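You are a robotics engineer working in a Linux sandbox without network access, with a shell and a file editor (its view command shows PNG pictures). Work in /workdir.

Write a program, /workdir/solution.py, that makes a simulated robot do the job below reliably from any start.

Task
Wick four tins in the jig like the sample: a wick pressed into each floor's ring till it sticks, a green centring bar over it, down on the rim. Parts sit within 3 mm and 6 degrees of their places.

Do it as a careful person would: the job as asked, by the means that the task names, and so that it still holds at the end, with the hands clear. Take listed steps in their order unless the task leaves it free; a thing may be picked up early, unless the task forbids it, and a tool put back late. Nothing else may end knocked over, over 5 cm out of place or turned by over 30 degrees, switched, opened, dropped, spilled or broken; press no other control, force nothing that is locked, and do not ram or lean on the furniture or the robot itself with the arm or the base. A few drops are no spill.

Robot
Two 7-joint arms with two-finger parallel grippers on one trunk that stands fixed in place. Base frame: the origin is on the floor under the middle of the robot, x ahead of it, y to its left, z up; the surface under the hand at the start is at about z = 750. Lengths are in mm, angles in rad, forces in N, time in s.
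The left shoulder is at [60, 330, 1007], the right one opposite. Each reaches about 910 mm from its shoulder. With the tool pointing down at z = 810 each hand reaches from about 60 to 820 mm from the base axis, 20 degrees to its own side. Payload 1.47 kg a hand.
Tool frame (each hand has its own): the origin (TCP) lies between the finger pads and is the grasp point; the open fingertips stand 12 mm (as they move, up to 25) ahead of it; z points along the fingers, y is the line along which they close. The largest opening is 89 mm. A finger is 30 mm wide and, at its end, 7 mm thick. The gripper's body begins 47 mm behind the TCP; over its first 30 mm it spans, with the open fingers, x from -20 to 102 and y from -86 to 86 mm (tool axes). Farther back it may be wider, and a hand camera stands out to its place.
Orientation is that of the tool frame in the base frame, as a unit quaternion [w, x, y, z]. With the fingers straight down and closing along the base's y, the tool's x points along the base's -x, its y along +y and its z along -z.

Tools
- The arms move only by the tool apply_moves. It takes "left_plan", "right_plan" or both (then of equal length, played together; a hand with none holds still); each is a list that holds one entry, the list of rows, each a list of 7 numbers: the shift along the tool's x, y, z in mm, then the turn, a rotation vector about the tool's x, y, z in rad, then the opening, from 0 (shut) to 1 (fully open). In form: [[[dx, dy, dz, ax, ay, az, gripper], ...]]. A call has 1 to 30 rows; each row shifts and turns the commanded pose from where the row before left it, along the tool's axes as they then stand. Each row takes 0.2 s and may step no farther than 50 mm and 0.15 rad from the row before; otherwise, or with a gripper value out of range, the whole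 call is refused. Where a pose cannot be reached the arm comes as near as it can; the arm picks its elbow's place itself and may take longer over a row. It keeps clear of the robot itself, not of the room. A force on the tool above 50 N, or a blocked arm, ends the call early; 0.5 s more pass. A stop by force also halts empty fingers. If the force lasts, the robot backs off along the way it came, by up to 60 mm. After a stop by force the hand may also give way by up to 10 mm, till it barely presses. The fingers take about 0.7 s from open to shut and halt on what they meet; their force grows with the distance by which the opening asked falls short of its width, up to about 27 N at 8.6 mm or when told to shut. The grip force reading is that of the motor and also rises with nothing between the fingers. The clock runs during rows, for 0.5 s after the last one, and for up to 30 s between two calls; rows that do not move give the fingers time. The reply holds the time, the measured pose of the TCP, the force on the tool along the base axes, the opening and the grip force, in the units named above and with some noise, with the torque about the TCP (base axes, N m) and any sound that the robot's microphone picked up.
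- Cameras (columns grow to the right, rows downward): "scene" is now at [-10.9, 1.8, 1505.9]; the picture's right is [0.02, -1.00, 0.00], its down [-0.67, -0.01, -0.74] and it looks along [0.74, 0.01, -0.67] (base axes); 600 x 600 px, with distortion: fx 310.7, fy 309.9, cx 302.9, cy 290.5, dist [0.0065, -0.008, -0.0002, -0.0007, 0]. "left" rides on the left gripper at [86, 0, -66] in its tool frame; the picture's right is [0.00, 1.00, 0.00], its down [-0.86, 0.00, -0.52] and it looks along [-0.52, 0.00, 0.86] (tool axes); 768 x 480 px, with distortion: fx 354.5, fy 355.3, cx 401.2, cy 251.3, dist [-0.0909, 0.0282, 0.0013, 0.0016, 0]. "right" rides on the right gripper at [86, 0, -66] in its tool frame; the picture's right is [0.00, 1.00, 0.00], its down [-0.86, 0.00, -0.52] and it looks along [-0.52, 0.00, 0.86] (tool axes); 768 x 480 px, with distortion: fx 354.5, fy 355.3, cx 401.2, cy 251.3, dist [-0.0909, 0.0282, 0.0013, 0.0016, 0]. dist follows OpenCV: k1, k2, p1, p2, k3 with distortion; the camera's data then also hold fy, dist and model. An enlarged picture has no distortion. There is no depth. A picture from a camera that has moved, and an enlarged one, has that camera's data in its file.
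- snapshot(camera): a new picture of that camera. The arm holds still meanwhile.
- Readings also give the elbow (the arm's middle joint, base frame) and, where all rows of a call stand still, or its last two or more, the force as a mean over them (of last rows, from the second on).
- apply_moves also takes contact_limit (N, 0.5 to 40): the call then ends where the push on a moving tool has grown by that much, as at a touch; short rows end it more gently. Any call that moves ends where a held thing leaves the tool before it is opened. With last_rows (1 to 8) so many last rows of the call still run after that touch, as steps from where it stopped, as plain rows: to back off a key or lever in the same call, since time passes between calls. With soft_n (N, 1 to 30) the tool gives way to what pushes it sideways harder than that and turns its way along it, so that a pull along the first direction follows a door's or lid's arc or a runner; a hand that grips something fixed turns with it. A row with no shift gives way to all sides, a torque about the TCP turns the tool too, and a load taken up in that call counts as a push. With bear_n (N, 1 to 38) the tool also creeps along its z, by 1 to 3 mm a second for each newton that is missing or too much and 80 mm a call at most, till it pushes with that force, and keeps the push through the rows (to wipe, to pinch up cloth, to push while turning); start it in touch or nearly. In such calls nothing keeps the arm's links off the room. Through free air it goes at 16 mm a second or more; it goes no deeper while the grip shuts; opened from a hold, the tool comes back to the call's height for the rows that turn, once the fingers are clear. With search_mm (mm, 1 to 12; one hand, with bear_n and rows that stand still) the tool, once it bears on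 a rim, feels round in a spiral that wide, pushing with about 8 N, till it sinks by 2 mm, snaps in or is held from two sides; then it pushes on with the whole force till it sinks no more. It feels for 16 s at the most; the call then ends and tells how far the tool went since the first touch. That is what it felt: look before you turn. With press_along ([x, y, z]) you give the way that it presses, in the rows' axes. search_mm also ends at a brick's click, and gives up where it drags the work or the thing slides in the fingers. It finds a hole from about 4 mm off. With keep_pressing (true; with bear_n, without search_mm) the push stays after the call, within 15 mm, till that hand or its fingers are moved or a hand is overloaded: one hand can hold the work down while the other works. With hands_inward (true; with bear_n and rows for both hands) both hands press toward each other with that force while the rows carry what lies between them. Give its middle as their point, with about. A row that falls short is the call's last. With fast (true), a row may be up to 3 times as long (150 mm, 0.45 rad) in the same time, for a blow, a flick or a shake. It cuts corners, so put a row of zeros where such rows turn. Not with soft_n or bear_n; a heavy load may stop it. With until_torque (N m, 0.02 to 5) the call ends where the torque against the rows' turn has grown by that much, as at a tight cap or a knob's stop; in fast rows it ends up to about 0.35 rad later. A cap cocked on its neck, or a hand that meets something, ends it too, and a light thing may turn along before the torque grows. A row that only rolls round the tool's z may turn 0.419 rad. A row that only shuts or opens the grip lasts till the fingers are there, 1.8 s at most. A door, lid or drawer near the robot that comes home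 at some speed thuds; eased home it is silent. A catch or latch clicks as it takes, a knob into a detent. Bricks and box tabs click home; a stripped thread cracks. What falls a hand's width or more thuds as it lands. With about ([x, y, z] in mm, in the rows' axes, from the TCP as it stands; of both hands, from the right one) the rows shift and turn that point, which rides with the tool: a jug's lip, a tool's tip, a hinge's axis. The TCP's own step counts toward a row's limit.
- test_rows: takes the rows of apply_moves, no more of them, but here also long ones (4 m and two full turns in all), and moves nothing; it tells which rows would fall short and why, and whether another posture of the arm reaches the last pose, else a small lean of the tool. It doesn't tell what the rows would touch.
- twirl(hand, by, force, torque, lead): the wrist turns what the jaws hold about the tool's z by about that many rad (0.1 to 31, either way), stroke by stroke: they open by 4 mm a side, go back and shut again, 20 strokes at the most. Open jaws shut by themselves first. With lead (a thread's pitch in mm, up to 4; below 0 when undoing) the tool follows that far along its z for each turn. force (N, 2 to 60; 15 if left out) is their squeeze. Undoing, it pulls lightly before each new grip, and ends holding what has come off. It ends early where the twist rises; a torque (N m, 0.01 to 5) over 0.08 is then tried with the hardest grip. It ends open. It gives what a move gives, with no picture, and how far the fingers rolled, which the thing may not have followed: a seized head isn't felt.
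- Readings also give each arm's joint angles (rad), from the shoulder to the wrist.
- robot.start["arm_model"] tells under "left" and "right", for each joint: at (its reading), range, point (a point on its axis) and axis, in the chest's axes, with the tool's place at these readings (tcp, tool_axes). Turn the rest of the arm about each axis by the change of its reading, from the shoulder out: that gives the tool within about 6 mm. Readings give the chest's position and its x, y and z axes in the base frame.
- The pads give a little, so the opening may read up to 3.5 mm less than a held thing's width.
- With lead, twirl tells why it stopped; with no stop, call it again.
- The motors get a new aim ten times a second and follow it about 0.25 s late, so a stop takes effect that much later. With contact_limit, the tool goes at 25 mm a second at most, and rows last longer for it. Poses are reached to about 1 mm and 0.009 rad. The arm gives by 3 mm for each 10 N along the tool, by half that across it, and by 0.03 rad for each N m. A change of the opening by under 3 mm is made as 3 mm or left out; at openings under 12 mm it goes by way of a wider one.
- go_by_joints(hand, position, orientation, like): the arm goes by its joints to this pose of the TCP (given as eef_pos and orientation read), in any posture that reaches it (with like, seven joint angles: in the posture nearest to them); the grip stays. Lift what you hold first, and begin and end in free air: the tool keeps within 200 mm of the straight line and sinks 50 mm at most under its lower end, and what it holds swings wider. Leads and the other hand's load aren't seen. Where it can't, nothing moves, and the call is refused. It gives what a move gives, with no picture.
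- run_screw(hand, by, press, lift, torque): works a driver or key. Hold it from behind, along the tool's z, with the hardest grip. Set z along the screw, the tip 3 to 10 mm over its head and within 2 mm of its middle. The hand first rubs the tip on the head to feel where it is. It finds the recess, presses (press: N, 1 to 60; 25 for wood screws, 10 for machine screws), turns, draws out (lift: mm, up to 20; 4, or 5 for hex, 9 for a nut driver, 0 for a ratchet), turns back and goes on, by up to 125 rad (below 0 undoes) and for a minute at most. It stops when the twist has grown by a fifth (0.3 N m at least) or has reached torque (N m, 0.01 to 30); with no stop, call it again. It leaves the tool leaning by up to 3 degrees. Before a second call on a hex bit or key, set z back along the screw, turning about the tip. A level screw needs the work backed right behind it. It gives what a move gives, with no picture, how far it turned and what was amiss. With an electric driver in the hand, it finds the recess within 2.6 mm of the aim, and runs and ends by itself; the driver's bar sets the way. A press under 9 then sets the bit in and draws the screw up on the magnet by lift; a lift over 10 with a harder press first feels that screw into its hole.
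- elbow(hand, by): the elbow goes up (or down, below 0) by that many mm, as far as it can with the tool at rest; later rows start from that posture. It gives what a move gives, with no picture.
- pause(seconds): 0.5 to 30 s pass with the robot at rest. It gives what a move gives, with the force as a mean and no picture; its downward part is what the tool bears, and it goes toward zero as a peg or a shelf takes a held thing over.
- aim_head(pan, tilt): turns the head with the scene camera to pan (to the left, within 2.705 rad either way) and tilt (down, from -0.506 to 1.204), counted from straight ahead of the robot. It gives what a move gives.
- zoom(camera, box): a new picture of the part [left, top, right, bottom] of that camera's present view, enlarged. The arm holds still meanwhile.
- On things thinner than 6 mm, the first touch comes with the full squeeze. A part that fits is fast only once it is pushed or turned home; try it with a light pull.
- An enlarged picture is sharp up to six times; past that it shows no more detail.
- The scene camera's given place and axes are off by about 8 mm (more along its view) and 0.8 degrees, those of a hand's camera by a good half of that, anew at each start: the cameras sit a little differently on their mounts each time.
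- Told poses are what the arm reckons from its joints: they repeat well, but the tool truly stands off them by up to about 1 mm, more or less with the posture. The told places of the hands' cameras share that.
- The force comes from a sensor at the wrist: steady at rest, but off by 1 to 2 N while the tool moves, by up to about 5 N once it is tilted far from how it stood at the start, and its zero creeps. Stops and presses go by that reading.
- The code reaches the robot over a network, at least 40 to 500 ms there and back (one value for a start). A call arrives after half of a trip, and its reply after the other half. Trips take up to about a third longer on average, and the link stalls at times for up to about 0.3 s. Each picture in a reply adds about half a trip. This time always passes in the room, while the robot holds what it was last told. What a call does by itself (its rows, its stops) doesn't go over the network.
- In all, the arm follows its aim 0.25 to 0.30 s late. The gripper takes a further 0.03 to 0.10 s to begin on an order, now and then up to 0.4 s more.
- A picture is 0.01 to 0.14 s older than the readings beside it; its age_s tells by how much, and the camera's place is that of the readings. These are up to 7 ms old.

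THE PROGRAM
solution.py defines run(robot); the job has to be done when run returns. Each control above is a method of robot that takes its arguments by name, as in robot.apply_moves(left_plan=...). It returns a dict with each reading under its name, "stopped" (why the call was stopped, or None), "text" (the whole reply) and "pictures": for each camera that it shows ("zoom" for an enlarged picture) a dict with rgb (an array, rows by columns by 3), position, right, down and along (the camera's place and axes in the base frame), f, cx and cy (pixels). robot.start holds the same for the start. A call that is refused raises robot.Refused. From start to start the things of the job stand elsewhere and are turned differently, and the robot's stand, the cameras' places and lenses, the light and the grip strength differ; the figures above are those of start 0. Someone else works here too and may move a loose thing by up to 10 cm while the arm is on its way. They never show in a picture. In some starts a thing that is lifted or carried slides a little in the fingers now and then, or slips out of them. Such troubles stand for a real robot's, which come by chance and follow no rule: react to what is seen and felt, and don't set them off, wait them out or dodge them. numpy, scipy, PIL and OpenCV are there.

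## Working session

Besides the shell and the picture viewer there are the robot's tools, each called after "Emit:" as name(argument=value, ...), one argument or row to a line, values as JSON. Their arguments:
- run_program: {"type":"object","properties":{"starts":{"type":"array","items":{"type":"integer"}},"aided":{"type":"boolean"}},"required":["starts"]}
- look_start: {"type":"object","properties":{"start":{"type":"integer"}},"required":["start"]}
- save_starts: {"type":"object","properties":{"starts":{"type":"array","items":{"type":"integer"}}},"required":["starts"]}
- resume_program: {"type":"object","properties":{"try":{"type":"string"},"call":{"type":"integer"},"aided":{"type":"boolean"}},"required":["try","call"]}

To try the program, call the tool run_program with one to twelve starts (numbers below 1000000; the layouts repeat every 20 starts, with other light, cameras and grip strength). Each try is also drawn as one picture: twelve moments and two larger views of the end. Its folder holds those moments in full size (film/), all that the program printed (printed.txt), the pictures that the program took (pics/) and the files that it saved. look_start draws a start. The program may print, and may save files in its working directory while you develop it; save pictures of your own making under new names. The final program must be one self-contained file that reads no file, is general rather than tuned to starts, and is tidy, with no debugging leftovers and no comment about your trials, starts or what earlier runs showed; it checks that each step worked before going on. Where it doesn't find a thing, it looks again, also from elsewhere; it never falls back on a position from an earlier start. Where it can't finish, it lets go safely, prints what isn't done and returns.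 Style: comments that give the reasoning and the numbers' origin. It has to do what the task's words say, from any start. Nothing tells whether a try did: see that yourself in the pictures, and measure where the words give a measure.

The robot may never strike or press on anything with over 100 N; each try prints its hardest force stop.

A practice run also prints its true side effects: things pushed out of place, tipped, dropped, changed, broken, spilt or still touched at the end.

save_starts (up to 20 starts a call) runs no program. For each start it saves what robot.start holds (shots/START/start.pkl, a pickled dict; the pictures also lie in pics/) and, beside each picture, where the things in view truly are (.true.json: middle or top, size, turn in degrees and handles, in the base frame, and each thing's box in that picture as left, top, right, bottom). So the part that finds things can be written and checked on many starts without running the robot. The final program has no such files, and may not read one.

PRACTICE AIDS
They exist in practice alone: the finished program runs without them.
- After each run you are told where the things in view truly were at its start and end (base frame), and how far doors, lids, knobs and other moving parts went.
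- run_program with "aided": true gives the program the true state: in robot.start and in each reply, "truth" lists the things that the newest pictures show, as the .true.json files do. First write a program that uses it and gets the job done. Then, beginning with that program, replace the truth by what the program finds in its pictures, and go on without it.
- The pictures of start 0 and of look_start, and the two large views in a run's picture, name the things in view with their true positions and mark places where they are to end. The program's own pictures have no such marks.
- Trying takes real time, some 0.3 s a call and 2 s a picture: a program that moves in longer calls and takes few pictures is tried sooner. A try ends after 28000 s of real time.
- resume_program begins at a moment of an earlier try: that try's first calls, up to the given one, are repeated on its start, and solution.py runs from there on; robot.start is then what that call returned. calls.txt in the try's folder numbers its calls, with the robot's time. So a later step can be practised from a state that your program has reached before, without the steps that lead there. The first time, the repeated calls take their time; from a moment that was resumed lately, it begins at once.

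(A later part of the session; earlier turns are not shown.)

```bash
cd /workdir; cat src/p2_arm.py; cat dev/debug.py
```

```text
# ------------------------------------------------------------------------------------ the arms

class Arm:
    """Rows count from the commanded pose, which is never told, so `aim` keeps track of it.

    A hand's `turn` is its yaw off the line from its shoulder, which is about the last joint's
    angle plus pi. Moves keep it between 0 and 2 pi, and so never run that joint into its stop.
    """

    def __init__(self, robot, side):
        self.robot, self.side = robot, side
        self.sign = 1 if side == 'left' else -1
        self.shoulder = np.array([60., 330. * self.sign, 1007.])
        self.fix, self.grip = np.zeros(6), 1.
        self.read(robot.start)
        self.aim, self.landings = self.pose, 1
        self.lens = View(robot.start['pictures'][side], self.pose, self.opening, self.fix)

    def read(self, reply):
        w, x, y, z = reply[self.side + '_orientation']
        self.pose = Pose(reply[self.side + '_eef_pos'], Rotation.from_quat([x, y, z, w]).as_matrix())
        self.opening, self.force = reply[self.side + '_opening'], reply[self.side + '_force']
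        self.roll = reply[self.side + '_joint angles'][6]

    def azimuth(self, p):
        return bearing(p - self.shoulder)

    def posed(self, p, turn, lean=0.):
        return Pose(p, attitude(self.azimuth(p) + self.sign * turn, lean))

    def turn_of(self, pose):
        return self.sign * (yaw_and_lean(pose.R)[0] - self.azimuth(pose.p)) % (2 * np.pi)

    def reaches(self, pose):
        """From the arm model: the wrist lies 247 mm behind the TCP and 76 mm aside, and the arm
        is stretched when that point is 649 mm from the shoulder."""
        back = pose(-247 * UP) - self.shoulder
        axial = back @ pose.R[:, 2]
        radial = np.sqrt(max(back @ back - axial ** 2, 0))
        return np.hypot(axial, radial - 76) < 640 and .3 < self.turn_of(pose) < 5.9

    def nearest(self, p, turn, lean):
        """The pose at p, drawn toward the shoulder as far as the reach demands."""
        inward = -10 * heading(self.azimuth(p))
        poses = (self.posed(p + k * inward, turn, lean) for k in range(60))
        return next(filter(self.reaches, poses), self.aim)

    def viewpoint(self, eye):
        """The pose with the camera at `eye`, looking down; short of it, it looks out toward it."""
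        eye = at(self.shoulder, eye[2]) + max(apart(eye, self.shoulder), 290) * heading(self.azimuth(eye))
        wanted = eye - self.posed(eye, np.pi, STRAIGHT_DOWN).R @ CAMERA
        got = self.nearest(wanted, np.pi, STRAIGHT_DOWN).p
        return self.posed(got, np.pi, STRAIGHT_DOWN - min(apart(got, wanted) / 300, .35))

    def call(self, control, **arguments):
        try:
            return getattr(self.robot, control)(**arguments)
        except self.robot.Refused as refusal:
            raise Mishap(f'{control} was refused ({refusal})') from None

    def plan(self, poses):
        steps = [a.inverse() * b for a, b in zip([self.aim] + poses, poses)]
        return {self.side + '_plan': [[[*s.p.tolist(), *rotvec(s.R).tolist(), float(self.grip)] for s in steps]]}

    def can_follow(self, poses):
        some = poses[::-(len(poses) // 30 + 1)][::-1]
        return 'fall short' not in self.call('test_rows', **self.plan(some))['text']

    def change_posture(self, goal, height):
        """For where a joint would reach its end: by the joints to the goal, arriving with them in
        mid-range. That swings the hand about, so it is done from high up."""
        start, end = (self.nearest(at(pose.p, max(pose.p[2], height)), self.turn_of(pose), yaw_and_lean(pose.R)[1])
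                      for pose in (self.aim, goal))
        self.line(start)
        x, y, z, w = Rotation.from_matrix(end.R).as_quat().tolist()
        self.read(self.call('go_by_joints', hand=self.side, position=end.p.tolist(), orientation=[w, x, y, z],
                            like=[0., .6, 0., 1.7, 0., 1.2, float(self.turn_of(end) - np.pi)]))
        self.aim, self.landings = self.pose, 1
        if np.linalg.norm(self.pose.p - end.p) > 10:
            raise Mishap(f'the {self.side} arm did not get there')
        self.line(goal)

    def play(self, poses, **options):
        """One row per pose. Tells whether a touch ended it; any other stop is a mishap."""
        for first in range(0, len(poses), 30):
            start, batch = self.aim, poses[first:first + 30]
            reply = self.call('apply_moves', **self.plan(batch), **options)
            self.read(reply)
            stop, way = reply['stopped'], batch[-1].p - start.p
            if stop and 'as much as was asked' in stop:
                got = unit(way) * (unit(way) @ (self.pose.p - start.p))
                self.aim, self.landings = Pose(start.p + got, batch[-1].R), 1
                return True
            if stop or 'out of reach' in reply['text']:
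                self.aim, self.landings = self.pose, 1
                raise Mishap(f'the {self.side} arm ' + (stop.split(';')[0] if stop else 'fell short'))
            self.aim = batch[-1]
            if np.linalg.norm(way) > 2:         # landings scatter by 0.5 mm round the aim: average
                self.landings = min(self.landings + 1, 6)
                self.aim = self.aim.moved((self.pose.p - self.aim.p) / self.landings)
        return False

    def steps(self, goal, step):
        shift, turn = goal.p - self.aim.p, rotvec(goal.R @ self.aim.R.T)
        n = int(np.ceil(max(np.linalg.norm(shift) / step, np.linalg.norm(turn) / .14, 1)))
        return [self.aim.moved(shift * k / n, turn * k / n) for k in range(1, n + 1)]

    def line(self, goal, step=40., **options):
        return self.play(self.steps(goal, step), **options)

    def settle(self, goal, level=False):
        """Lands within 0.6 mm in plan, and if asked within 2.5 mrad of level.

        The arm ignores an error under 1 mm and 8 mrad, so small corrections don't work. It is
        sent aside by more than that and comes in anew, till it happens to land well.
        """
        idle = self.force[2]
        for _ in range(10):
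            if self.force[2] > idle + 2.5:      # it touches: stay higher
                goal = goal.moved(2 * UP)
            tilt = rotvec(self.pose.R @ goal.R.T)
            askew = np.linalg.norm(tilt[:2]) > (.0025 if level else .015)
            if not askew and apart(self.pose.p, goal.p) < .6 and abs(self.pose.p[2] - goal.p[2]) < 1.2:
                return
            self.play(self.steps(goal.moved(2.5 * UP, .02 * askew * goal.R[:, 0]), 10.) + [goal])
            miss = self.pose.p - goal.p, rotvec(self.pose.R @ goal.R.T) * askew
            self.aim = self.aim.moved(miss[0] / 4, miss[1] / 5)

    def rise(self, by, step=25.):
        self.line(self.aim.moved(by * UP), step)

    def press(self, force):
        """Bears straight down with this force for a second and a half."""
        idle = self.force[2]
        for _ in range(5):
            self.play([self.aim] * 8, bear_n=force, press_along=(-UP @ self.aim.R).tolist())
            borne = self.force[2] - idle
            sunk = self.pose.p[2] - .4 * borne  # the commanded pose stays as deep as the arm gave
            self.aim, self.landings = Pose(at(self.aim.p, sunk), self.aim.R), 1
            if borne > force / 2:
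                return

    def jaws(self, grip):
        self.grip = min(grip, 1.)
        self.play([self.aim])

    def path(self, goal, step, bulge=0.):
        """Level poses from the present one to the goal, bowed out sideways by `bulge` mm."""
        turn = self.roll + np.pi + wrap(self.turn_of(self.aim) - self.roll - np.pi)
        start = np.array([turn, yaw_and_lean(self.aim.R)[1]])
        change = np.array([self.turn_of(goal), yaw_and_lean(goal.R)[1]]) - start
        way = at(goal.p - self.aim.p, 0)
        aside = bulge * np.cross(UP, unit(way))
        pace = np.hypot(np.linalg.norm(way), np.pi * bulge)
        spin = np.linalg.norm(change) + pace / 240          # 240 mm: the nearest to the shoulder
        shares = np.linspace(0, 1, int(max(pace / step, spin / .14)) + 2)
        return [self.posed(self.aim.p + s * way + np.sin(np.pi * s) * aside, *(start + s * change))
                for s in shares]

    def look(self, points=None):
        """A picture from this hand's camera; an enlarged one of the points, if any are given."""
        if points is None:
            picture = self.call('snapshot', camera=self.side)['pictures'][self.side]
        else:
            self.lens.correct(self.fix)
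            uv = self.lens.project((self.lens.tool * self.pose.inverse())(points))
            frame = np.array(self.lens.clear.shape[::-1])
            half = frame / 2 * np.clip(np.max((np.ptp(uv, axis=0) + 60) / frame), 1 / 6, 1)
            middle = np.clip((uv.min(0) + uv.max(0)) / 2, half, frame - half)
            box = [int(v) for v in (*(middle - half), *(middle + half))]
            picture = self.call('zoom', camera=self.side, box=box)['pictures']['zoom']
        return View(picture, self.pose, self.opening, self.fix)


# ------------------------------------------------------------------------------ keeping clear

Block = namedtuple('Block', 'pose half radius top')     # an obstacle: in plan, a rounded rectangle


def block_round(part):
    frame = Pose(0 * UP, rot(bearing(part.pose.R[:, 0 if part.kind is BAR else 2]) * UP))
    points = frame.inverse()(part.points)
    low, high = points.min(0), points.max(0)
    half = (high - low)[:2] / 2
    return Block(Pose(frame((low + high) / 2), frame.R), half, half.min() - 2, high[2])


def beside(points, block):
    """How far each point lies outside the block, in plan."""
    corner = np.abs(block.pose.inverse()(points)[:, :2]) - block.half + block.radius
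    return np.linalg.norm(np.maximum(corner, 0), axis=1) - block.radius


def clearance(points, blocks):
    """The least gap, as far as it is under 10 mm."""
    low = [points[points[:, 2] < block.top + 10] for block in blocks]
    return min([10.] + [np.maximum(beside(p, block), p[:, 2] - block.top).min() for p, block in zip(low, blocks) if len(p)])


def lift_needed(points, blocks, floor):
    """By how much the points have to rise to pass over the floor and all blocks."""
    lifts = [block.top + SPARE - np.min(points[beside(points, block) < 12, 2], initial=np.inf) for block in blocks]
    return max(lifts + [floor - points[:, 2].min()])


@lru_cache
def hand_points(opening):
    """Points all over the fingers, their links, the body, the camera and the wrist."""
    spans = [((-9, 9), (-66 - opening / 4, 66 + opening / 4), (-60, -42)),
             ((-32, 32), (-62, 62), (-130, -56)), ((32, 102), (-25, 25), (-100, -47)),
             ((-55, 55), (-55, 55), (-260, -130))]
    points = []
    for box in finger_boxes(opening) + [np.array(list(product(*span))) for span in spans]:
        low, high = box.min(0), box.max(0)
        pitch = 9 if high[2] > -45 else 14      # under a wick's block, which is 14 wide
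        grid = np.array(list(product(*(np.linspace(a, b, int((b - a) / pitch) + 2) for a, b in zip(low, high)))))
        points.append(grid[np.any((grid == low) | (grid == high), 1)])
    return np.concatenate(points)



# ===== dev layer =====
import json as _json, time as _time, traceback as _tb
_log = open('log.txt', 'w'); _meta = open('meta.jsonl', 'w')
np.set_printoptions(precision=1, suppress=True, linewidth=250)
STATE = dict(t=0, truth=[], tag='', job=None, seen={})
NAMES = {'tin': 'candle tin', 'wick': 'tabbed wick', 'bar': 'centring bar'}
def LOG(*a): _log.write(' '.join(map(str, a)) + '\n'); _log.flush()
def true_near(kind, p):
    l = [t for t in STATE['truth'] if t['name'] == NAMES[kind.name]]
    return min(l, key=lambda t: np.linalg.norm(np.array(t['centre']) - p)) if l else None
def versus(kind, pose):
    c = pose(UP * {'tin': 21, 'wick': 38, 'bar': 8}[kind.name]); t = true_near(kind, c)
    return f"[{kind.name} {pose.p} tilt {np.degrees(pose.tilt):.1f}" + (f" err {c - t['centre']} truetilt {t['tilt']}]" if t else "]")
def _tl(q): return np.round(Rotation.from_quat([*q[1:], q[0]]).as_matrix()[:2, 2] * 1e3).astype(int).tolist()
class Spy:
    def __init__(s, r): s.r = r; s.start = r.start; s.Refused = r.Refused; s.n = 0
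    def __getattr__(s, name):
        def call(**k):
            rep = getattr(s.r, name)(**k); s.n += 1
            STATE['t'] = rep.get('t', STATE['t']); STATE['truth'] = rep.get('truth') or STATE['truth']; STATE['n'] = s.n
            if name == 'apply_moves':
                side = 'left' if 'left_plan' in k else 'right'
                LOG(f"    #{s.n} {side[0]} t={rep['t']} n={len(k[side+'_plan'][0])} at={rep[side+'_eef_pos']} F={rep[side+'_force']} op={rep[side+'_opening']} tl={_tl(rep[side+'_orientation'])} M={rep[side+'_torque']} J={np.round(rep[side+'_joint angles'],1)}",
                    {a: b for a, b in k.items() if a in ('bear_n', 'contact_limit')} or '', (rep['stopped'] or '')[:90], *[l[:200] for l in rep['text'].split('\n') if 'reach' in l or 'sound' in l or 'hear' in l])
            return rep
        return call
_look = Arm.look
def look(self, points=None):
    v = _look(self, points); q = Rotation.from_matrix(self.pose.R).as_quat()
    job = STATE['job']
    _meta.write(_json.dumps(dict(tag=STATE['tag'], n=STATE['n'], t=STATE['t'], side=self.side, p=self.pose.p.tolist(), q=[q[3], *q[:3]], opening=self.opening, fix=self.fix.tolist(),
                                 jig=job.jig and [*job.jig.p, job.jig.yaw], hold=job.hold and [*job.hold.p, *rotvec(job.hold.R)], truth=STATE['truth'])) + '\n'); _meta.flush()
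    LOG(f"    #{STATE['n']} PIC {STATE['tag']}")
    return v
Arm.look = look
_fit = fit
def fit(*a, **k):
    r = _fit(*a, **k); STATE['fit'] = f"x={np.array2string(r[0], precision=2)} sup={r[1]:.2f}"; return r
def _wrap(name, after=None):
    f = getattr(Job, name)
    def g(self, *a, **k):
        STATE['job'] = self; old = STATE['tag']; STATE['tag'] = name + ''.join(' ' + x.kind.name for x in a if isinstance(x, Part)) + ''.join(' ' + x for x in a if isinstance(x, str))
        tag = STATE['tag']; t0 = _time.process_time()
        try: r = f(self, *a, **k)
        except Mishap as m:
            LOG(f"!! {tag}: {m}", STATE.get('fit')); raise
        finally: STATE['tag'] = old
        LOG(f"{tag} ({_time.process_time() - t0:.1f}s):", after(self, r, *a) if after else '')
        return r
    setattr(Job, name, g)
def _held(j): return versus((j.held.kind if j.held else WICK), j.arm.pose * j.hold)
def _g(arm, t): return f"{arm.side} {t.p} turn {arm.turn_of(t):.2f} lean {yaw_and_lean(t.R)[1]:.2f}"
_wrap('find_and_calibrate', lambda j, r: f"{j.jig.p} yaw {j.jig.yaw:.3f} fix {j.left.fix[:3]} {j.left.fix[3:]*1e3} right {j.right.fix[:3]} {j.right.fix[3:]*1e3} {STATE['fit'][-8:]}")
_wrap('take_stock', lambda j, r: '\n  loose ' + '\n        '.join(versus(p.kind, p.pose) + f' {p.score:.2f}' for p in j.loose) + '\n  seated ' + '\n         '.join(' '.join(versus(p.kind, p.pose) + f' {p.score:.2f}' for p in k.parts.values()) for k in j.pockets))
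_wrap('follow_jig', lambda j, r, *a: f"{r} {j.jig.p} yaw {j.jig.yaw:.3f} {STATE['fit']}")
_wrap('measure', lambda j, r, p, *a: versus(p.kind, p.pose) + ' ' + STATE['fit'])
_wrap('check_hold', lambda j, r: _held(j) + ' ' + STATE['fit'])
_wrap('choose_grasp', lambda j, r, arm, p, g: r[0] and f"{_g(arm, r[0].tool)} jaws {r[0].jaws} goal {r[1].p}")
_wrap('rim_height', lambda j, r, t: f"{STATE['fit']} {versus(TIN, t.pose.moved(r * UP))}")
_wrap('locate_wick', lambda j, r, k, w: versus(TIN, k.parts[TIN].pose) + versus(WICK, w.pose) + f" off {np.round(w.pose.p - k.parts[TIN].pose.p, 2)[:2].tolist()} " + STATE['fit'])
_wrap('thread', lambda j, r, s, f, st: f"{r} {(j.arm.pose.R.T @ at((j.arm.pose * j.hold)(BAR_TOP * UP) - s, 0))[:2]} z {(j.arm.pose * j.hold).p[2] - s[2] - 33:.1f}")
_wrap('find_tab', lambda j, r: _held(j) + ' ' + STATE['fit'])
_wrap('lower', lambda j, r, f, *a: f"over {r:.1f} {_held(j)} {STATE['fit']}")
def _note(t): STATE['presses'] = STATE.get('presses', '') + t; return t
def _pressed(j, r, pocket):
    _note(' ' + str(j.pockets.index(pocket) + 1))
    now = j.arm.pose * j.hold
    return f"F {j.arm.force} over {now.p - pocket.place_of(WICK).p} tilt {(j.arm.pose.R.T @ at(now.R[:, 2], 0))[:2] * 1e3} " + versus(WICK, now)
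_wrap('press_into_ring', _pressed)
_wrap('lifts_tin', lambda j, r, t: _note('+' if r else '-'))
for _n in ('set_tin', 'set_wick', 'shift', 'free_hand', 'put_down', 'scan'): _wrap(_n)
def _laid(j, r, pocket):
    arm, bar, wick = j.arm, pocket.parts[BAR], pocket.parts[WICK]
    before = wick.pose.p; views = []; middle = arm.aim
    for a in (25, -25):
        arm.line(middle.moved(a * middle.R[:, 1] * arm.reaches(middle.moved(a * middle.R[:, 1]))), 20.); views.append(arm.look(np.concatenate([bar.points, wick.points])))
    b, sb = fit_flat(views, bar_outline, bar.pose, (2., 1., .7)); w, sw = fit_flat(views, shaft_outline, wick.pose, (2.5, 1., .7)); t, st = fit_flat(views, tin_outline, pocket.parts[TIN].pose, (2.5, 1., .7))
    f = lambda v: np.round((middle.R.T @ at(v, 0))[:2], 1).tolist()
    return f"FINAL hole-stick {f(b.p - w.p)} hole-tin {f(b.p - t.p)} stick moved {f(w.p - before)} sup {sb:.1f} {sw:.1f} {st:.1f}"
_wrap('set_bar', lambda *a: _laid(*a) if POST else '')
_cp = Arm.change_posture
def change_posture(self, *a):
    LOG('change_posture', self.side); _note(' cp'); return _cp(self, *a)
Arm.change_posture = change_posture

def rock_test(job, pocket):
    """Lifts the tin with its bar on and tilts it both ways: a loose wick rocks by 4 degrees. Needs the aid."""
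    arm, tin, bar = job.left, pocket.parts[TIN], pocket.parts[BAR]
    STATE['tag'] = 'pm'
    options = [Pose(tin.pose(28 * UP) - PINCH * attitude(y, l)[:, 2], attitude(y, l)) for y in (bar.pose.yaw, bar.pose.yaw + np.pi) for l in (0, .1, -.1, .2, -.2, .3, -.3)]
    tool = min(options, key=lambda t: abs(arm.turn_of(t) - 1.9) + 9 * (not arm.reaches(t.moved(50 * UP))) + 5 * abs(yaw_and_lean(t.R)[1]))
    arm.grip = .76; job.travel(job.hover(tool)); arm.line(tool, 20.); arm.settle(tool); job.close_on(tin, 58.)
    arm.rise(100, 15.); up = arm.aim
    up = up.moved(-heading(arm.azimuth(up.p)) * max(apart(up.p, arm.shoulder) - 450, 0)); arm.line(up, 15.)
    total = []
    for way in (1, -1):
        d = []
        for a in (.5, .57, .64):
            goal = up.moved(0, way * a * up.R[:, 1]); arm.play([arm.aim.moved(0, rotvec(goal.R @ arm.aim.R.T) * k / 12) for k in range(1, 13)] if a == .5 else [goal])
            arm.look()
            t, w = true_near(TIN, arm.pose.p), true_near(WICK, arm.pose.p); d.append(w['tilt'] - t['tilt'])
        total.append(np.mean(d)); arm.play([arm.aim.moved(0, rotvec(up.R @ arm.aim.R.T) * k / 12) for k in range(1, 13)])
    arm.line(job.hand_for(pocket.floor.p + 100 * UP), 15.); arm.line(job.hand_for(pocket.floor.p + 16 * UP), 15.); arm.settle(job.hand_for(pocket.floor.p + 16 * UP))
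    job.lower(pocket.floor.p[2] - .5, 2.5, 8.); job.let_go(tin, pocket.floor.p[2]); arm.line(job.hover(arm.aim), 20.)
    for k in (WICK, BAR): pocket.parts[k].pose = Pose(at(tin.pose.p, pocket.parts[k].pose.p[2]), pocket.parts[k].pose.R)
    return f"{'S' if sum(total) < 2 else 'x'}({total[0]:.1f},{total[1]:.1f})"

def post_mortem(job):
    res = ''
    job.use(job.left)
    for pocket in job.pockets:
        try: res += ' ' + (rock_test(job, pocket) if BAR in pocket.parts else '?')
        except Mishap as m: res += ' !'; LOG('PM', m); job.free_hand()
    return res

def run(robot):
    job = Job(Spy(robot)); STATE['job'] = job
    try:
        job.work(); job.report()
        print('presses', STATE.get('presses'), 't', STATE['t'], 'cpu', round(_time.process_time()))
        LOG('END', [versus(p.kind, p.pose) for k in job.pockets for p in k.parts.values()])
        if POST: print('bonds', post_mortem(job))
    except Exception:
        print(_tb.format_exc()[-900:]); LOG(_tb.format_exc())
```

```bash
cd /workdir; cat src/p3_view.py
```

```text
# ------------------------------------------------------------------------- measuring by edges

# Colours are handled as logarithms, so that a step across an edge does not depend on the light:
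# brightness, red over blue (table and wood against metal), green over the other two.
LIGHT, WARM, LIME = np.eye(3)
ANY = np.full(3, np.nan)                    # an edge of whatever colours
PAIR = np.zeros(3)                          # two such edges, a wick's stick apart

Edges = namedtuple('Edges', 'points out along cue')     # cue: what rises outward across the edge


class View:
    """A hand camera's picture. `fix` corrects the camera's seat: shift and turn, in tool axes."""

    def __init__(self, picture, tool, opening, fix):
        self.told, self.tool, self.rims = picture, tool, []
        smooth = cv2.GaussianBlur(picture['rgb'].astype(np.float32), (0, 0), .7)
        r, g, b = np.log(smooth + 12).transpose(2, 0, 1)        # 12 keeps the darks' grain small
        self.colour = np.dstack([(r + g + b) / 3, r - b, 2 * g - r - b])
        self.clear = np.zeros(r.shape, np.uint8)
        self.clear[2:-2, 2:-2] = 1
        self.correct(fix)
        margin = 1. if np.any(fix) else 5.
        for box in finger_boxes(opening):
            self.hide(tool(box + margin * np.sign(box - box.mean(0))))

    def correct(self, fix):
        told, R = self.told, self.tool.R
        self.origin = np.asarray(told['position']) + R @ fix[:3]
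        self.axes = np.array([told['right'], told['down'], told['along']]) @ rot(R @ fix[3:]).T

    def hide(self, points):
        """Leaves out of account what the hull of these points covers."""
        corners = np.clip(self.project(points), -1e4, 1e4).astype(np.int32)
        cv2.fillConvexPoly(self.clear, cv2.convexHull(corners), 0)

    def project(self, points):
        told = self.told
        q = (points - self.origin) @ self.axes.T
        depth = np.maximum(q[..., 2], 1.)
        x, y = q[..., 0] / depth, q[..., 1] / depth
        if told.get('dist') is not None:
            k1, k2, p1, p2, k3 = told['dist']
            r2 = np.minimum(x * x + y * y, 2.5)         # the lens model ends with the picture
            k = 1 + r2 * (k1 + r2 * (k2 + r2 * k3))
            x, y = (x * k + 2 * p1 * x * y + p2 * (r2 + 2 * x * x),
                    y * k + p1 * (r2 + 2 * y * y) + 2 * p2 * x * y)
        return np.stack([told['f'] * x + told['cx'], told.get('fy', told['f']) * y + told['cy']], -1)

    def rays(self, uv):
        told = self.told
        lens = np.array([[told['f'], 0, told['cx']], [0, told.get('fy', told['f']), told['cy']], [0, 0, 1]])
        flat = cv2.undistortPoints(uv[:, None].astype(float), lens, np.array(told['dist'], float))[:, 0]
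        return np.c_[flat, np.ones(len(uv))] @ self.axes

    @cached_property
    def lines(self):
        """Thin cream lines: per pixel a vector of their contrast, at twice their angle."""
        total = 0
        for angle in np.arange(8) * np.pi / 8:
            left, right = (self.colour - cv2.warpAffine(self.colour, np.c_[np.eye(2), 3 * heading(angle + side)[:2]],
                                                        self.clear.shape[::-1], borderMode=cv2.BORDER_REPLICATE)
                           for side in (np.pi / 2, -np.pi / 2))
            total += np.sqrt(np.maximum(np.sum(left * right, 2), 0))[..., None] * heading(2 * angle)[:2] / 2
        light, warm, lime = self.colour.transpose(2, 0, 1)
        cream = (light > 4.5) & (np.abs(warm - .4) < .36) & (np.abs(lime - .25) < .35)
        return cv2.GaussianBlur((total * cream[..., None]).astype(np.float32), (0, 0), .8)

    def read(self, image, uv):
        return cv2.remap(image, uv.astype(np.float32), None, cv2.INTER_LINEAR, borderMode=cv2.BORDER_REPLICATE)

    def pixels(self, uv):
        """Colours at a 2-D array of picture positions, and whether each is in sight."""
        return self.read(self.colour, uv), self.read(self.clear, uv) > 0

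    def sample(self, points):
        return self.pixels(self.project(points))

    def behind_wall(self, points):
        """Whether the line of sight crosses the wall of one of the upright tins in `rims`."""
        hidden, sight = np.zeros(points.shape[:-1], bool), self.origin - points
        for rim in self.rims:
            low = (points - rim)[..., :2]
            way = sight[..., :2] * np.maximum(rim[2] - points[..., 2:], 0) / sight[..., 2:]
            share = np.clip(-np.sum(low * way, -1) / (np.sum(way * way, -1) + 1e-9), 0, 1)[..., None]
            ends, nearest = np.linalg.norm([low, low + way], axis=-1), np.linalg.norm(low + share * way, axis=-1)
            hidden |= (nearest < RIM_RADIUS) & (ends.max(0) > RIM_RADIUS)
        return hidden

    def pixel_size(self, points):
        return np.maximum((points - self.origin) @ self.axes[2], 40.) / self.told['f']


def circle(centre, radius, cue, n=60):
    out = np.array([heading(a) for a in np.arange(n) * 2 * np.pi / n])
    return Edges(centre + radius * out, out, np.cross(UP, out), np.tile(cue, (n, 1)))


def straight(middle, out, along, spots, cue):
    return Edges(middle + np.outer(spots, along), *(np.tile(v, (len(spots), 1)) for v in (out, along, cue)))


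def join(parts):
    return Edges(*(np.concatenate(column) for column in zip(*parts)))


def only(edges, mask):
    return Edges(*(column[mask] for column in edges))


def facing(edges, eye):
    """Per edge point, the slope by which the eye lies outward of it."""
    sight = eye - edges.points
    return np.sum(sight * edges.out, 1) / np.maximum(sight[:, 2], 1.)


# Each outline gives a part's visible edges in its own frame, for an eye in that frame.

def pocket_centres():
    return np.array([[x, y, 0.] for x, y in product((1, -1), repeat=2)]) * POCKET_PITCH / 2


def jig_outline(eye, mouths=True):
    """The jig's frame is in the middle of its top. Only edges that face away are crisp."""
    parts = []
    for k, centre in enumerate(pocket_centres()):
        out, along = heading(k * np.pi / 2), heading((k + 1) * np.pi / 2)
        side = straight(out * JIG_HALF, out, along, np.linspace(-72, 72, 24), -LIME)
        bore, mouth = circle(centre - CHAMFER * UP, BORE, LIGHT, 48), circle(centre, MOUTH, LIGHT, 48)
        parts += [only(side, facing(side, eye) < 0), only(bore, facing(bore, eye) < .7),
                  only(mouth, (facing(mouth, eye) < .3) & mouths)]
    return join(parts)


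def tin_outline(eye):
    return circle(TIN_HEIGHT * UP, RIM_RADIUS, WARM, 90)


def shaft_outline(eye, start=52.):
    """The stick's sides from `start` up. Over 52 mm neither a tin nor a bar hides them."""
    return straight(0 * UP, unit(np.cross(UP, eye)), UP, np.linspace(start, WICK_LENGTH - 4, 30), PAIR)


def stick_outline(eye, start=52.):
    near, side = unit(at(eye, 0)), unit(np.cross(UP, eye))
    tip = straight(WICK_LENGTH * UP - STICK_WIDTH / 2 * near, UP - near, side, np.linspace(-.5, .5, 12), ANY)
    return join([shaft_outline(eye, start), tip])


def wick_outline(eye):
    """The tab's near side is left out: there its thickness shows as a second edge."""
    tab = circle(TAB_TOP * UP, TAB_RADIUS, ANY)
    return join([only(tab, tab.out @ unit(at(eye, 0)) < .4), stick_outline(eye, 12.)])


def bar_outline(eye):
    """The silhouette, clear of its round corners, and the hole or the funnel that is in sight."""
    blur = .002 * np.linalg.norm(eye)           # what is dark shows smaller by most of a pixel
    cue = LIME if unit(eye)[2] > .87 else LIGHT         # within 30 degrees one sees through the hole
    holes = circle(BAR_TOP * UP, BAR_HOLE - blur, cue, 48), circle(0 * UP, BAR_FUNNEL - blur, LIGHT, 48)
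    parts = [hole for hole, way in zip(holes, (UP, -UP)) if unit(eye) @ way > .5]
    half = np.array([BAR_HALF, BAR_SIDE, (BAR_TOP - BOSS) / 2])
    for k, s, t in product((0, 1), (1, -1), (1, -1)):
        a, b, along = s * (Y, X)[k], t * UP, (X, Y)[k]
        centre = (BAR_TOP + BOSS) / 2 * UP + (half - .3 - blur * (t < 0)) * (a + b)     # .3: chamfer
        if ((eye - centre) @ a > 0) != ((eye - centre) @ b > 0):
            edge = straight(centre, a + b, along, np.arange(4 - half[k], half[k] - 3.9, (2.5, 1)[k]), -LIME)
            past_boss = np.abs(edge.points[:, 0]) - BOSS_HALF
            edge.points[(past_boss < 0) & (t < 0), 2] -= BOSS
            parts.append(only(edge, np.abs(past_boss) > 2))
    return join(parts)


OUTLINES = {TIN: tin_outline, WICK: wick_outline, BAR: bar_outline}


def find_edges(view, pose, edges, reach):
    """Seeks the strongest colour step within `reach` mm across each edge point."""
    points = pose(edges.points)
    uv = view.project(points)
    tangent = unit(view.project(pose(edges.points + .1 * edges.along)) - uv)
    normal = np.stack([tangent[:, 1], -tangent[:, 0]], 1)
    normal *= np.sign(np.sum(normal * (view.project(pose(edges.points + .1 * edges.out)) - uv), 1))[:, None]
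    size = view.pixel_size(points)[:, None]
    n, stick = int(np.clip(reach / size.mean(), 2, 80)) + 1, np.round(STICK_WIDTH / size).astype(int)
    offsets = np.arange(-2 * n - stick.max() - 4, 2 * n + stick.max() + 5) / 2      # in pixels
    spots = uv[:, None] + offsets[:, None] * normal[:, None]
    clear = view.pixels(spots)[1]
    profile = np.mean([view.pixels(spots + k * tangent[:, None])[0] for k in (-1.5, 0, 1.5)], 0)
    slope = 2 * ndimage.gaussian_filter1d(profile, 1.6, axis=1, order=1)
    rise, steep = np.einsum('ijk,ik->ij', slope, edges.cue), np.linalg.norm(slope, axis=2)
    left, right = (np.take_along_axis(steep, (np.arange(len(offsets)) + k) % len(offsets), 1) for k in (-stick, stick))
    rise = np.where(edges.cue.any(1)[:, None], np.where(np.isnan(rise), steep, rise), np.sqrt(left * right))
    rise *= ndimage.minimum_filter1d(clear, 5, axis=1)
    peak = rise * (rise >= ndimage.maximum_filter1d(rise, 3, axis=1)) * (np.abs(offsets) <= n)
    best = np.clip(np.argmax(peak * (1 - .5 * (offsets / (n + 2)) ** 2), 1), 1, len(offsets) - 2)
    rows = np.arange(len(points))
    a, b, c = (rise[rows, best + k] for k in (-1, 0, 1))
    shift = offsets[best] + np.clip(.25 * (a - c) / np.minimum(a - 2 * b + c, -1e-9), -.5, .5)
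    seen = clear[:, len(offsets) // 2] & ~view.behind_wall(points)
    weight = np.clip(peak[rows, best] / .04 - .25, 0, 1) * seen     # grain stays under 0.01 a pixel
    return uv + shift[:, None] * normal, normal * size, weight, seen


def fit(views, outline, place, spread, reaches):
    """Moves place(x) till the outline lies on the pictures' edges, seeking in ever narrower bands.

    `spread` says how far each unknown may be expected to be from zero. Gives x and the share of
    the outline in sight that found an edge.
    """
    spread = np.asarray(spread, float)
    x = np.zeros(len(spread))
    for reach in reaches:
        pose = place(x)
        edges = [outline(pose.inverse()(view.origin)) for view in views]
        found = [find_edges(view, pose, e, reach) for view, e in zip(views, edges)]
        weight, seen = (np.concatenate([f[k] for f in found]) for k in (2, 3))

        def gaps(x):
            pose = place(x)
            return np.concatenate([np.sum((view.project(pose(e.points)) - f[0]) * f[1], 1)
                                   for view, e, f in zip(views, edges, found)])

        scale = max(reach / 5, .15)
        for widen in (3, 2, 1, 1, 1, 1):        # Gauss-Newton, false edges weighed down by degrees
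            gap = gaps(x)
            J = np.stack([(gaps(x + d) - gap) * 1e3 for d in np.diag(spread * 1e-3)], 1)
            w = weight / (1 + (gap / (scale * widen)) ** 2) / (4 * scale) ** 2
            x = x - spread * np.linalg.solve(J.T @ (J * w[:, None]) + np.eye(len(x)),
                                             J.T @ (w * gap) + x / spread)
    pixel = np.mean([np.linalg.norm(f[1][0]) for f in found])
    tolerance = max(.35, 1.2 * pixel) + .6 * (len(views) > 1)   # the arm's postures disagree a little
    return x, np.sum(weight * (np.abs(gaps(x)) < tolerance)) / max(seen.sum(), .4 * len(seen))


def fit_flat(views, outline, pose, reaches=(5., 2.5, 1.)):
    """Fits a thing that stands level at a known height."""
    def place(x):
        return pose.moved(at(x, 0), x[2] * UP)
    x, support = fit(views, outline, place, [5, 5, .1], reaches)
    return place(x), support


def fit_free(views, outline, pose, reaches=(5., 2.5, 1.)):
    def place(x):
        return pose.moved(x[:3], x[3:])
    x, support = fit(views, outline, place, [5, 5, 5, .15, .15, .15], reaches)
    return place(x), support


def calibrate(views, jig, doubt):
    """Fits the jig and the camera's seat together, to views taken with the hand turned all round.

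    The seat is off by some 5 mm and half a degree. The faint mouths of the pockets join in only
    at the end, lest they be taken for the bores next to them.
    """
    fix = np.zeros(6)
    for mouths, reaches in ((False, (12., 8., 5., 3.)), (True, (1.5, 1., .7))):
        def place(x):
            for view in views:
                view.correct(fix + x[4:])
            return jig.moved(x[:3], x[3] * UP)
        x, support = fit(views, lambda eye: jig_outline(eye, mouths), place,
                         [doubt, doubt, doubt / 3, doubt / 200, 5, 5, 5, .01, .01, .01], reaches)
        jig, fix = place(x), fix + x[4:]
    return jig, fix, support
```

```bash
cd /workdir; cat dev/x9.py; cat dev/resume.py; cat dev/data.py; ls runs | tail -12; ls runs/053_start3 runs/053_start3/pics | head -20; grep -v "^    #" runs/053_start3/log.txt | cut -c1-220 | head -70
```

```text
# ---- experiment: does the sticker wear? T tilt test, u pull test, digits poke, r press again, P first press
def tilt_test(job, pocket):
    tin, arm = pocket.parts[TIN], job.left
    arm.line(job.hover(arm.aim), 20.)
    wick = pocket.parts.pop(WICK)
    job.pick(tin, job.choose_grasp(arm, tin, [pocket.floor])[0])
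    arm.rise(80, 25.); up = arm.aim
    way = max((1, -1), key=lambda s: arm.can_follow([up.moved(0, s * a * up.R[:, 1]) for a in np.linspace(.12, .6, 5)]) + .1 * s)
    arm.play([up.moved(0, way * a * up.R[:, 1]) for a in np.linspace(.12, .6, 5)])
    arm.look(); t, w = true_near(TIN, arm.pose.p), true_near(WICK, arm.pose.p)
    arm.line(up); arm.settle(job.hand_for(pocket.floor.p + 16 * UP)); job.lower(pocket.floor.p[2] - .5, 2.5, 8.); job.let_go(tin, pocket.floor.p[2]); job.seat(tin, pocket)
    wick.pose = pocket.place_of(WICK); pocket.parts[WICK] = wick
    return 'S' if abs(t['tilt'] - w['tilt']) < 3 else 'x'

def poke(job, pocket, degrees):
    arm, wick = job.left, pocket.parts[WICK]
    arm.line(job.hover(arm.aim), 20.); job.measure(wick, 'there'); arm.jaws(0.)
    R = attitude(yaw_and_lean(arm.aim.R)[0]); y = R[:, 1]
    touch = wick.pose(WICK_LENGTH * UP) + (24.5 - 5) * UP - (7.5 + 1.2) * y
    arm.line(Pose(touch - 6 * y + 15 * UP, R)); arm.line(Pose(touch - 6 * y, R), 10.)
    for d in np.arange(degrees * 1.3 + 1, 25, 2):
        arm.line(Pose(touch + d * y, R), 1.5); arm.look()
        t, w = true_near(TIN, pocket.floor.p), true_near(WICK, pocket.floor.p)
        if w['tilt'] >= degrees: break
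    arm.line(Pose(touch - 6 * y, R), 1.5); arm.line(job.hover(arm.aim), 20.); job.locate_wick(pocket, wick)
    return ''

def step(job, pocket, c):
    global PRESS
    arm, level = job.left, pocket.place_of(WICK).p[2]
    if c.isdigit(): return poke(job, pocket, int(c))
    if c == 'T': return tilt_test(job, pocket)
    if c in 'PQ':
        wick = job.fetch(WICK, pocket); job.bring(pocket, TIN_HEIGHT - TIN_FLOOR + SPARE)
    else:
        wick = job.regrip(pocket)
    if c == 'u':
        note = '+' if job.lifts_tin(pocket.parts[TIN]) else '-'
    else:
        if c in 'rq': arm.rise(8, 4.); job.find_tab()
        PRESS = 1.5 if c in 'Pr' else 5.; pocket.presses = 0
        job.press_into_ring(pocket); note = f'{arm.force[2]:.1f}'
    job.let_go(wick, level); job.enter(wick, pocket)
    return note

def retry(job, f):
    try: return f()
    except Mishap: job.free_hand(); job.take_stock(); return f()

def run(robot):
    job = Job(Spy(robot)); STATE['job'] = job
    try:
        job.find_and_calibrate(); job.take_stock()
        for pocket in job.pockets: retry(job, lambda: job.set_tin(pocket))
    except Exception:
        print(_tb.format_exc()[-500:]); return
    for pocket, plan in zip(job.pockets, PLANS):
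        notes = ''
        try:
            for c in plan:
                LOG('STEP', c); notes += ' ' + c
                notes += retry(job, lambda: step(job, pocket, c)) if c in 'PQ' else step(job, pocket, c)
                if notes[-1] == 'x': break
        except Exception as e:
            notes += ' !' + str(e)[:60]; LOG(_tb.format_exc()); job.free_hand()
        print(notes)
"""python dev/resume.py RUN N > header: state of the last picture at or before call N"""
import json,sys
ms=[json.loads(l) for l in open(f'/workdir/runs/{sys.argv[1]}/meta.jsonl')]
m=[m for m in ms if m['n']<=int(sys.argv[2]) and m['side']=='left'][-1]; r=[m for m in ms if m['side']=='right'][-1]
print('META =',{k:m[k] for k in ('fix','jig','hold')}|{'rfix':r['fix']})
print('''
def resumed(robot):
    spy = Spy(robot); spy.start = dict(robot.start)
    spy.start['pictures'] = {s: robot.snapshot(camera=s)['pictures'][s] for s in ('right', 'left')}
    job = Job(spy); STATE['job'] = job; job.arm = job.left
    job.left.fix, job.right.fix = np.array(META['fix']), np.array(META['rfix'])
    job.table = META['jig'][2] - JIG_TOP; job.place_jig(Pose(META['jig'][:3], rot(META['jig'][3] * UP)))
    job.hold = Pose(META['hold'][:3], rot(META['hold'][3:])); job.left.grip = 0.
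    for k in job.pockets: k.parts[TIN] = Part(TIN, k.floor)
    return job, min(job.pockets, key=lambda k: apart(k.floor.p, job.left.pose.p))
''')
import json,glob,sys,numpy as np,cv2
from scipy.spatial.transform import Rotation
def load(path):
    d=json.load(open(path+'.json'))
    for k in ('position','right','down','along','dist'):
        if k in d: d[k]=np.array(d[k],float)
    d['rgb']=cv2.imread(path+'.png')[:,:,::-1].copy()
    return d
def records(run):
    fs=sorted([f[:-4] for f in glob.glob(f'/workdir/runs/{run}/pics/*.png') if not f.split('/')[-1].startswith('000') and 'scene' not in f],key=lambda f:int(f.split('/')[-1].split('_')[0]))
    ms=[json.loads(l) for l in open(f'/workdir/runs/{run}/meta.jsonl')]
    it=iter(fs)
    for m in ms:
        w,x,y,z=m['q']; m['R']=Rotation.from_quat([x,y,z,w]).as_matrix(); m['p']=np.array(m['p'])
        for f in it:
            if np.linalg.norm(np.array(json.load(open(f+'.json'))['position'])-m['p']-m['R']@[86,0,-66])<12: m['file']=f; break
    return [m for m in ms if 'file' in m]
def near(m,name,p):
    l=[t for t in m['truth'] if t['name']==name]
    return min(l,key=lambda t:np.hypot(t['centre'][0]-p[0],t['centre'][1]-p[1])) if l else None
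def draw(view,outline=None,found=None,k=1):
    im=np.ascontiguousarray(view.rgb[:,:,::-1]).copy()
    if k!=1: im=cv2.resize(im,None,fx=k,fy=k,interpolation=cv2.INTER_CUBIC)
    cs,_=cv2.findContours(cv2.resize(1-view.clear,None,fx=k,fy=k,interpolation=0),cv2.RETR_LIST,cv2.CHAIN_APPROX_NONE); cv2.drawContours(im,cs,-1,(255,128,0),1)
    if outline is not None:
        for u in view.project(outline[0]): cv2.circle(im,tuple(np.clip((u+.5)*k-.5,-1e4,1e4).round().astype(int)),1,(0,255,0),-1)
    if found is not None:
        for u,w in zip(found[0],found[2]):
            if w>.2: cv2.circle(im,tuple(((u+.5)*k-.5).round().astype(int)),1,(255,0,255),-1)
    return im
def sheet(ims,n,name='a',w=None):
    w=w or min(768,1728//n); h=int(w*ims[0].shape[0]/ims[0].shape[1])
    ims=[cv2.resize(i,(w,h),interpolation=cv2.INTER_AREA) for i in ims]; ims+=[ims[0]*0]*(-len(ims)%n)
    cv2.imwrite(f'/workdir/pics/{name}.png',np.vstack([np.hstack(ims[i:i+n]) for i in range(0,len(ims),n)]))
045_start7
046_start3
046_start8
047_start3
047_start8
048_start3
048_start9
049_start8
050_start3
051_start3
052_start3
053_start3
runs/053_start3:
calls.txt
film
film.png
log.txt
meta.jsonl
pics
printed.txt
solution.py

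runs/053_start3/pics:
240_right.json
240_right.png
241_left.json
241_left.png
243_zoom.json
243_zoom.png
244_zoom.json
244_zoom.png
245_left.json
find_tab (0.0s): [wick [582.6 230.6 774. ] tilt 0.1 err [-0.4  0.6 -1. ] truetilt 0] x=[-0.68 -0.62 -0.  ] sup=0.83
measure tin x (0.0s): [tin [583.  231.4 761.5] tilt 0.0 err [-1.   1.4 -0.5] truetilt 0] x=[0.56 0.59 0.  ] sup=0.92
follow_jig (0.0s): True [544.4 175.9 771.5] yaw 0.171 x=[ 0.89 -0.19  0.  ] sup=0.47
find_tab (0.0s): [wick [583.6 230.5 774.1] tilt 0.1 err [-0.5  1.5 -0.9] truetilt 0] x=[ 0.27 -0.05 -0.  ] sup=0.89
measure tin x (0.0s): [tin [583.2 231.2 761.5] tilt 0.0 err [-0.8  1.2 -0.5] truetilt 0] x=[ 0.21 -0.25  0.  ] sup=0.92
follow_jig (0.0s): True [544.5 175.6 771.5] yaw 0.169 x=[ 0.1  -0.23 -0.  ] sup=0.52
rim_height tin (0.0s): x=[ 0.46  0.24 -0.29] sup=0.92 [tin [583.2 231.2 761.2] tilt 0.0 err [-0.8  1.2 -0.8] truetilt 0]
rim_height tin (0.0s): x=[ 0.31  0.27 -0.24] sup=0.92 [tin [583.2 231.2 761.2] tilt 0.0 err [-0.8  1.2 -0.8] truetilt 0]
find_tab (0.0s): [wick [584.  231.9 774.2] tilt 0.1 err [-1.1  0.9 -0.8] truetilt 0] x=[-0.23  0.34 -0.  ] sup=0.90
measure tin x (0.0s): [tin [583.1 231.4 761.5] tilt 0.0 err [-0.9  1.4 -0.5] truetilt 0] x=[-0.1  0.2  0. ] sup=0.95
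follow_jig (0.0s): True [544.4 175.8 771.5] yaw 0.169 x=[-0.15  0.19  0.  ] sup=0.49
rim_height tin (0.0s): x=[ 0.27  0.08 -0.44] sup=0.92 [tin [583.1 231.4 761. ] tilt 0.0 err [-0.9  1.4 -1. ] truetilt 0]
rim_height tin (0.0s): x=[ 0.08 -0.03 -0.52] sup=0.92 [tin [583.1 231.4 761. ] tilt 0.0 err [-0.9  1.4 -1. ] truetilt 0]
find_tab (0.0s): [wick [583.5 231.1 774.4] tilt 0.1 err [-0.5  1.1 -0.6] truetilt 0] x=[ 0.25 -0.09 -0.  ] sup=0.91
measure tin x (0.0s): [tin [583.1 231.2 761.5] tilt 0.0 err [-0.9  1.2 -0.5] truetilt 0] x=[-0.04 -0.18  0.  ] sup=0.92
follow_jig (0.0s): True [544.5 175.7 771.5] yaw 0.170 x=[ 0.12 -0.08  0.  ] sup=0.49
rim_height tin (0.0s): x=[ 0.26  0.28 -0.55] sup=0.92 [tin [583.1 231.2 760.9] tilt 0.0 err [-0.9  1.2 -1.1] truetilt 0]
rim_height tin (0.0s): x=[ 0.22  0.49 -0.12] sup=0.92 [tin [583.1 231.2 761.4] tilt 0.0 err [-0.9  1.2 -0.6] truetilt 0]
measure tin x (0.0s): [tin [583.3 231.5 761.5] tilt 0.0 err [-0.7  1.5 -0.5] truetilt 0] x=[0.23 0.34 0.  ] sup=0.90
follow_jig (0.0s): True [544.7 175.7 771.5] yaw 0.169 x=[ 0.2 -0.  -0. ] sup=0.54
find_tab (0.0s): [wick [583.5 229.  773.7] tilt 0.1 err [-0.6  1.  -0.3] truetilt 0] x=[-0.33 -0.21 -0.  ] sup=0.87
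measure tin x (0.0s): [tin [583.6 230.5 761.5] tilt 0.0 err [-0.4  1.5 -0.5] truetilt 0] x=[ 0.29 -1.05  0.  ] sup=0.93
follow_jig (0.0s): False [544.7 175.7 771.5] yaw 0.169 x=[-0.21 -0.14  0.  ] sup=0.43
rim_height tin (0.0s): x=[-0.13  0.45 -0.33] sup=0.93 [tin [583.6 230.5 761.2] tilt 0.0 err [-0.4  1.5 -0.8] truetilt 0]
rim_height tin (0.0s): x=[-0.1   0.49 -0.34] sup=0.90 [tin [583.6 230.5 761.1] tilt 0.0 err [-0.4  1.5 -0.9] truetilt 0]
find_tab (0.0s): [wick [584.  230.6 774.1] tilt 0.1 err [-0.1  0.6 -0.9] truetilt 0] x=[ 0.38  0.05 -0.  ] sup=0.88
measure tin x (0.0s): [tin [583.3 230.8 761.5] tilt 0.0 err [-0.7  1.8 -0.5] truetilt 0] x=[-0.29  0.36  0.  ] sup=0.95
follow_jig (0.0s): True [544.6 175.8 771.5] yaw 0.170 x=[-0.15  0.03  0.  ] sup=0.48
rim_height tin (0.0s): x=[ 0.14  0.27 -0.45] sup=0.92 [tin [583.3 230.8 761. ] tilt 0.0 err [-0.7  1.8 -1. ] truetilt 0]
rim_height tin (0.0s): x=[ 0.16  0.31 -0.41] sup=0.92 [tin [583.3 230.8 761.1] tilt 0.0 err [-0.7  0.8 -0.9] truetilt 0]
find_tab (0.0s): [wick [583.  231.3 774.5] tilt 0.1 err [-1.   1.3 -0.5] truetilt 0] x=[-0.46  0.24 -0.  ] sup=0.87
measure tin x (0.0s): [tin [583.  231.  761.5] tilt 0.0 err [-1.   1.  -0.5] truetilt 0] x=[-0.3   0.15  0.  ] sup=0.93
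follow_jig (0.0s): True [544.3 175.8 771.5] yaw 0.172 x=[-0.31  0.03  0.  ] sup=0.47
rim_height tin (0.0s): x=[ 0.53 -0.01 -0.54] sup=0.93 [tin [583.  231.  760.9] tilt 0.0 err [-1.   1.  -1.1] truetilt 0]
rim_height tin (0.0s): x=[ 0.28  0.12 -0.3 ] sup=0.92 [tin [583.  231.  761.2] tilt 0.0 err [-1.   1.  -0.8] truetilt 0]
measure tin x (0.0s): [tin [583.3 230.8 761.5] tilt 0.0 err [-0.7  0.8 -0.5] truetilt 0] x=[ 0.31 -0.17  0.  ] sup=0.90
follow_jig (0.0s): True [544.6 175.7 771.5] yaw 0.171 x=[ 0.29 -0.07 -0.  ] sup=0.45
find_tab (0.0s): [wick [584.9 229.6 773.9] tilt 0.1 err [-1.1  0.6 -1.1] truetilt 0] x=[ 0.1  -0.42 -0.  ] sup=0.90
measure tin x (0.0s): [tin [584.3 231.4 761.5] tilt 0.0 err [-0.7  1.4 -0.5] truetilt 0] x=[0.95 0.6  0.  ] sup=0.92
follow_jig (0.0s): True [544.6 175.7 771.5] yaw 0.169 x=[-0.   -0.03 -0.  ] sup=0.48
rim_height tin (0.0s): x=[ 0.27  0.45 -0.41] sup=0.93 [tin [584.3 231.4 761.1] tilt 0.0 err [-0.7  1.4 -0.9] truetilt 0]
rim_height tin (0.0s): x=[0.17 0.57 2.28] sup=0.93 [tin [584.3 231.4 763.8] tilt 0.0 err [-0.7  1.4 -1.2] truetilt 0]
measure wick there (0.0s): [wick [584.5 231.8 764.5] tilt 0.0 err [-0.5  0.8 -0.5] truetilt 0] x=[-0.16  0.2   0.  ] sup=0.90
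locate_wick wick (0.1s): [tin [583.3 231.7 761.5] tilt 0.0 err [-0.7  0.7 -0.5] truetilt 0][wick [583.7 232.4 764.5] tilt 0.0 err [-1.3  1.4 -0.5] truetilt 0] off [0.38, 0.67] x=[0.38 0.67 0.  ] sup=1.00
choose_grasp wick (0.1s): left [583.7 232.4 829.5] turn 0.88 lean 0.00 jaws 22.0 goal [583.3 231.7 764.5]
measure wick where it was (0.0s): [wick [583.8 232.3 764.5] tilt 0.0 err [-1.2  1.3 -0.5] truetilt 0] x=[ 0.07 -0.08  0.  ] sup=1.00
find_tab (0.0s): [wick [584.3 233.2 774.5] tilt 0.1 err [-0.7  1.1 -0.5] truetilt 0] x=[-0.16  0.71 -0.  ] sup=0.85
measure tin x (0.0s): [tin [583.6 232.3 761.5] tilt 0.0 err [-0.4  1.3 -0.5] truetilt 0] x=[0.3  0.54 0.  ] sup=0.92
follow_jig (0.0s): True [544.5 175.7 771.5] yaw 0.169 x=[-0.02  0.   -0.  ] sup=0.47
rim_height tin (0.0s): x=[ 0.14  0.14 -0.43] sup=0.92 [tin [583.6 232.3 761.1] tilt 0.0 err [-0.4  1.3 -0.9] truetilt 0]
rim_height tin (0.0s): x=[0.1  0.2  2.48] sup=0.90 [tin [583.6 232.3 764. ] tilt 0.0 err [-0.4  1.3 -1. ] truetilt 0]
measure wick there (0.0s): [wick [583.9 232.6 764.5] tilt 0.0 err [-1.1  0.6 -0.5] truetilt 0] x=[-0.14  0.16  0.  ] sup=0.87
locate_wick wick (0.1s): [tin [583.3 231.7 761.5] tilt 0.0 err [-0.7  0.7 -0.5] truetilt 0][wick [583.6 232.5 764.5] tilt 0.0 err [-0.4  0.5 -0.5] truetilt 0] off [0.28, 0.77] x=[0.28 0.77 0.  ] sup=1.00
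choose_grasp wick (0.1s): left [583.6 232.5 829.5] turn 0.88 lean 0.00 jaws 22.0 goal [583.3 231.7 764.5]
measure wick where it was (0.0s): [wick [583.6 232.5 764.5] tilt 0.0 err [-0.4  0.5 -0.5] truetilt 0] x=[ 0.05 -0.06  0.  ] sup=1.00
find_tab (0.0s): [wick [583.3 233.1 775. ] tilt 0.1 err [-0.7  1.  -0. ] truetilt 0] x=[-0.14  0.39 -0.  ] sup=0.82
measure tin x (0.0s): [tin [583.6 232.  761.5] tilt 0.0 err [-0.4  1.  -0.5] truetilt 0] x=[0.3  0.26 0.  ] sup=0.89
follow_jig (0.0s): False [544.5 175.7 771.5] yaw 0.169 x=[-0.08 -0.08  0.  ] sup=0.44
rim_height tin (0.0s): x=[ 0.34  0.39 -0.43] sup=0.92 [tin [583.6 232.  761.1] tilt 0.0 err [-0.4  1.  -0.9] truetilt 0]
rim_height tin (0.0s): x=[-0.16  0.26 -0.25] sup=0.92 [tin [583.6 232.  761.2] tilt 0.0 err [-0.4  1.  -0.8] truetilt 0]
measure tin x (0.0s): [tin [583.2 231.8 761.5] tilt 0.0 err [-0.8  0.8 -0.5] truetilt 0] x=[-0.38 -0.18  0.  ] sup=0.90
follow_jig (0.0s): True [544.4 175.7 771.5] yaw 0.170 x=[-0.16  0.    0.  ] sup=0.49
find_tab (0.0s): [wick [583.2 230.8 773.8] tilt 0.1 err [-0.9  0.7 -1.2] truetilt 0] x=[-0.35  0.09 -0.  ] sup=0.74
measure tin x (0.0s): [tin [588.  234.1 761.5] tilt 0.0 err [ 4.   4.1 -9.5] truetilt 0] x=[ 4.73  2.24 -0.  ] sup=0.38
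follow_jig (0.0s): True [544.5 175.8 771.5] yaw 0.167 x=[ 0.16  0.12 -0.  ] sup=0.47
rim_height tin (0.0s): x=[-3.16 -2.16 -0.53] sup=0.92 [tin [588.  234.1 760.9] tilt 0.0 err [ 3.   4.1 -1.1] truetilt 0]
rim_height tin (0.0s): x=[-3.32 -2.24 -0.68] sup=0.93 [tin [588.  234.1 760.8] tilt 0.0 err [ 3.   4.1 -1.2] truetilt 0]
find_tab (0.0s): [wick [587.4 234.  776. ] tilt 0.1 err [-0.6  0.9 -1. ] truetilt 0] x=[ 0.44  0.08 -0.  ] sup=0.77
measure tin x (0.0s): [tin [584.4 231.3 761.5] tilt 0.0 err [-0.6  1.3 -0.5] truetilt 0] x=[-3.59 -2.71  0.  ] sup=0.89
follow_jig (0.0s): True [544.7 175.6 771.5] yaw 0.169 x=[ 0.14 -0.24  0.  ] sup=0.52
```

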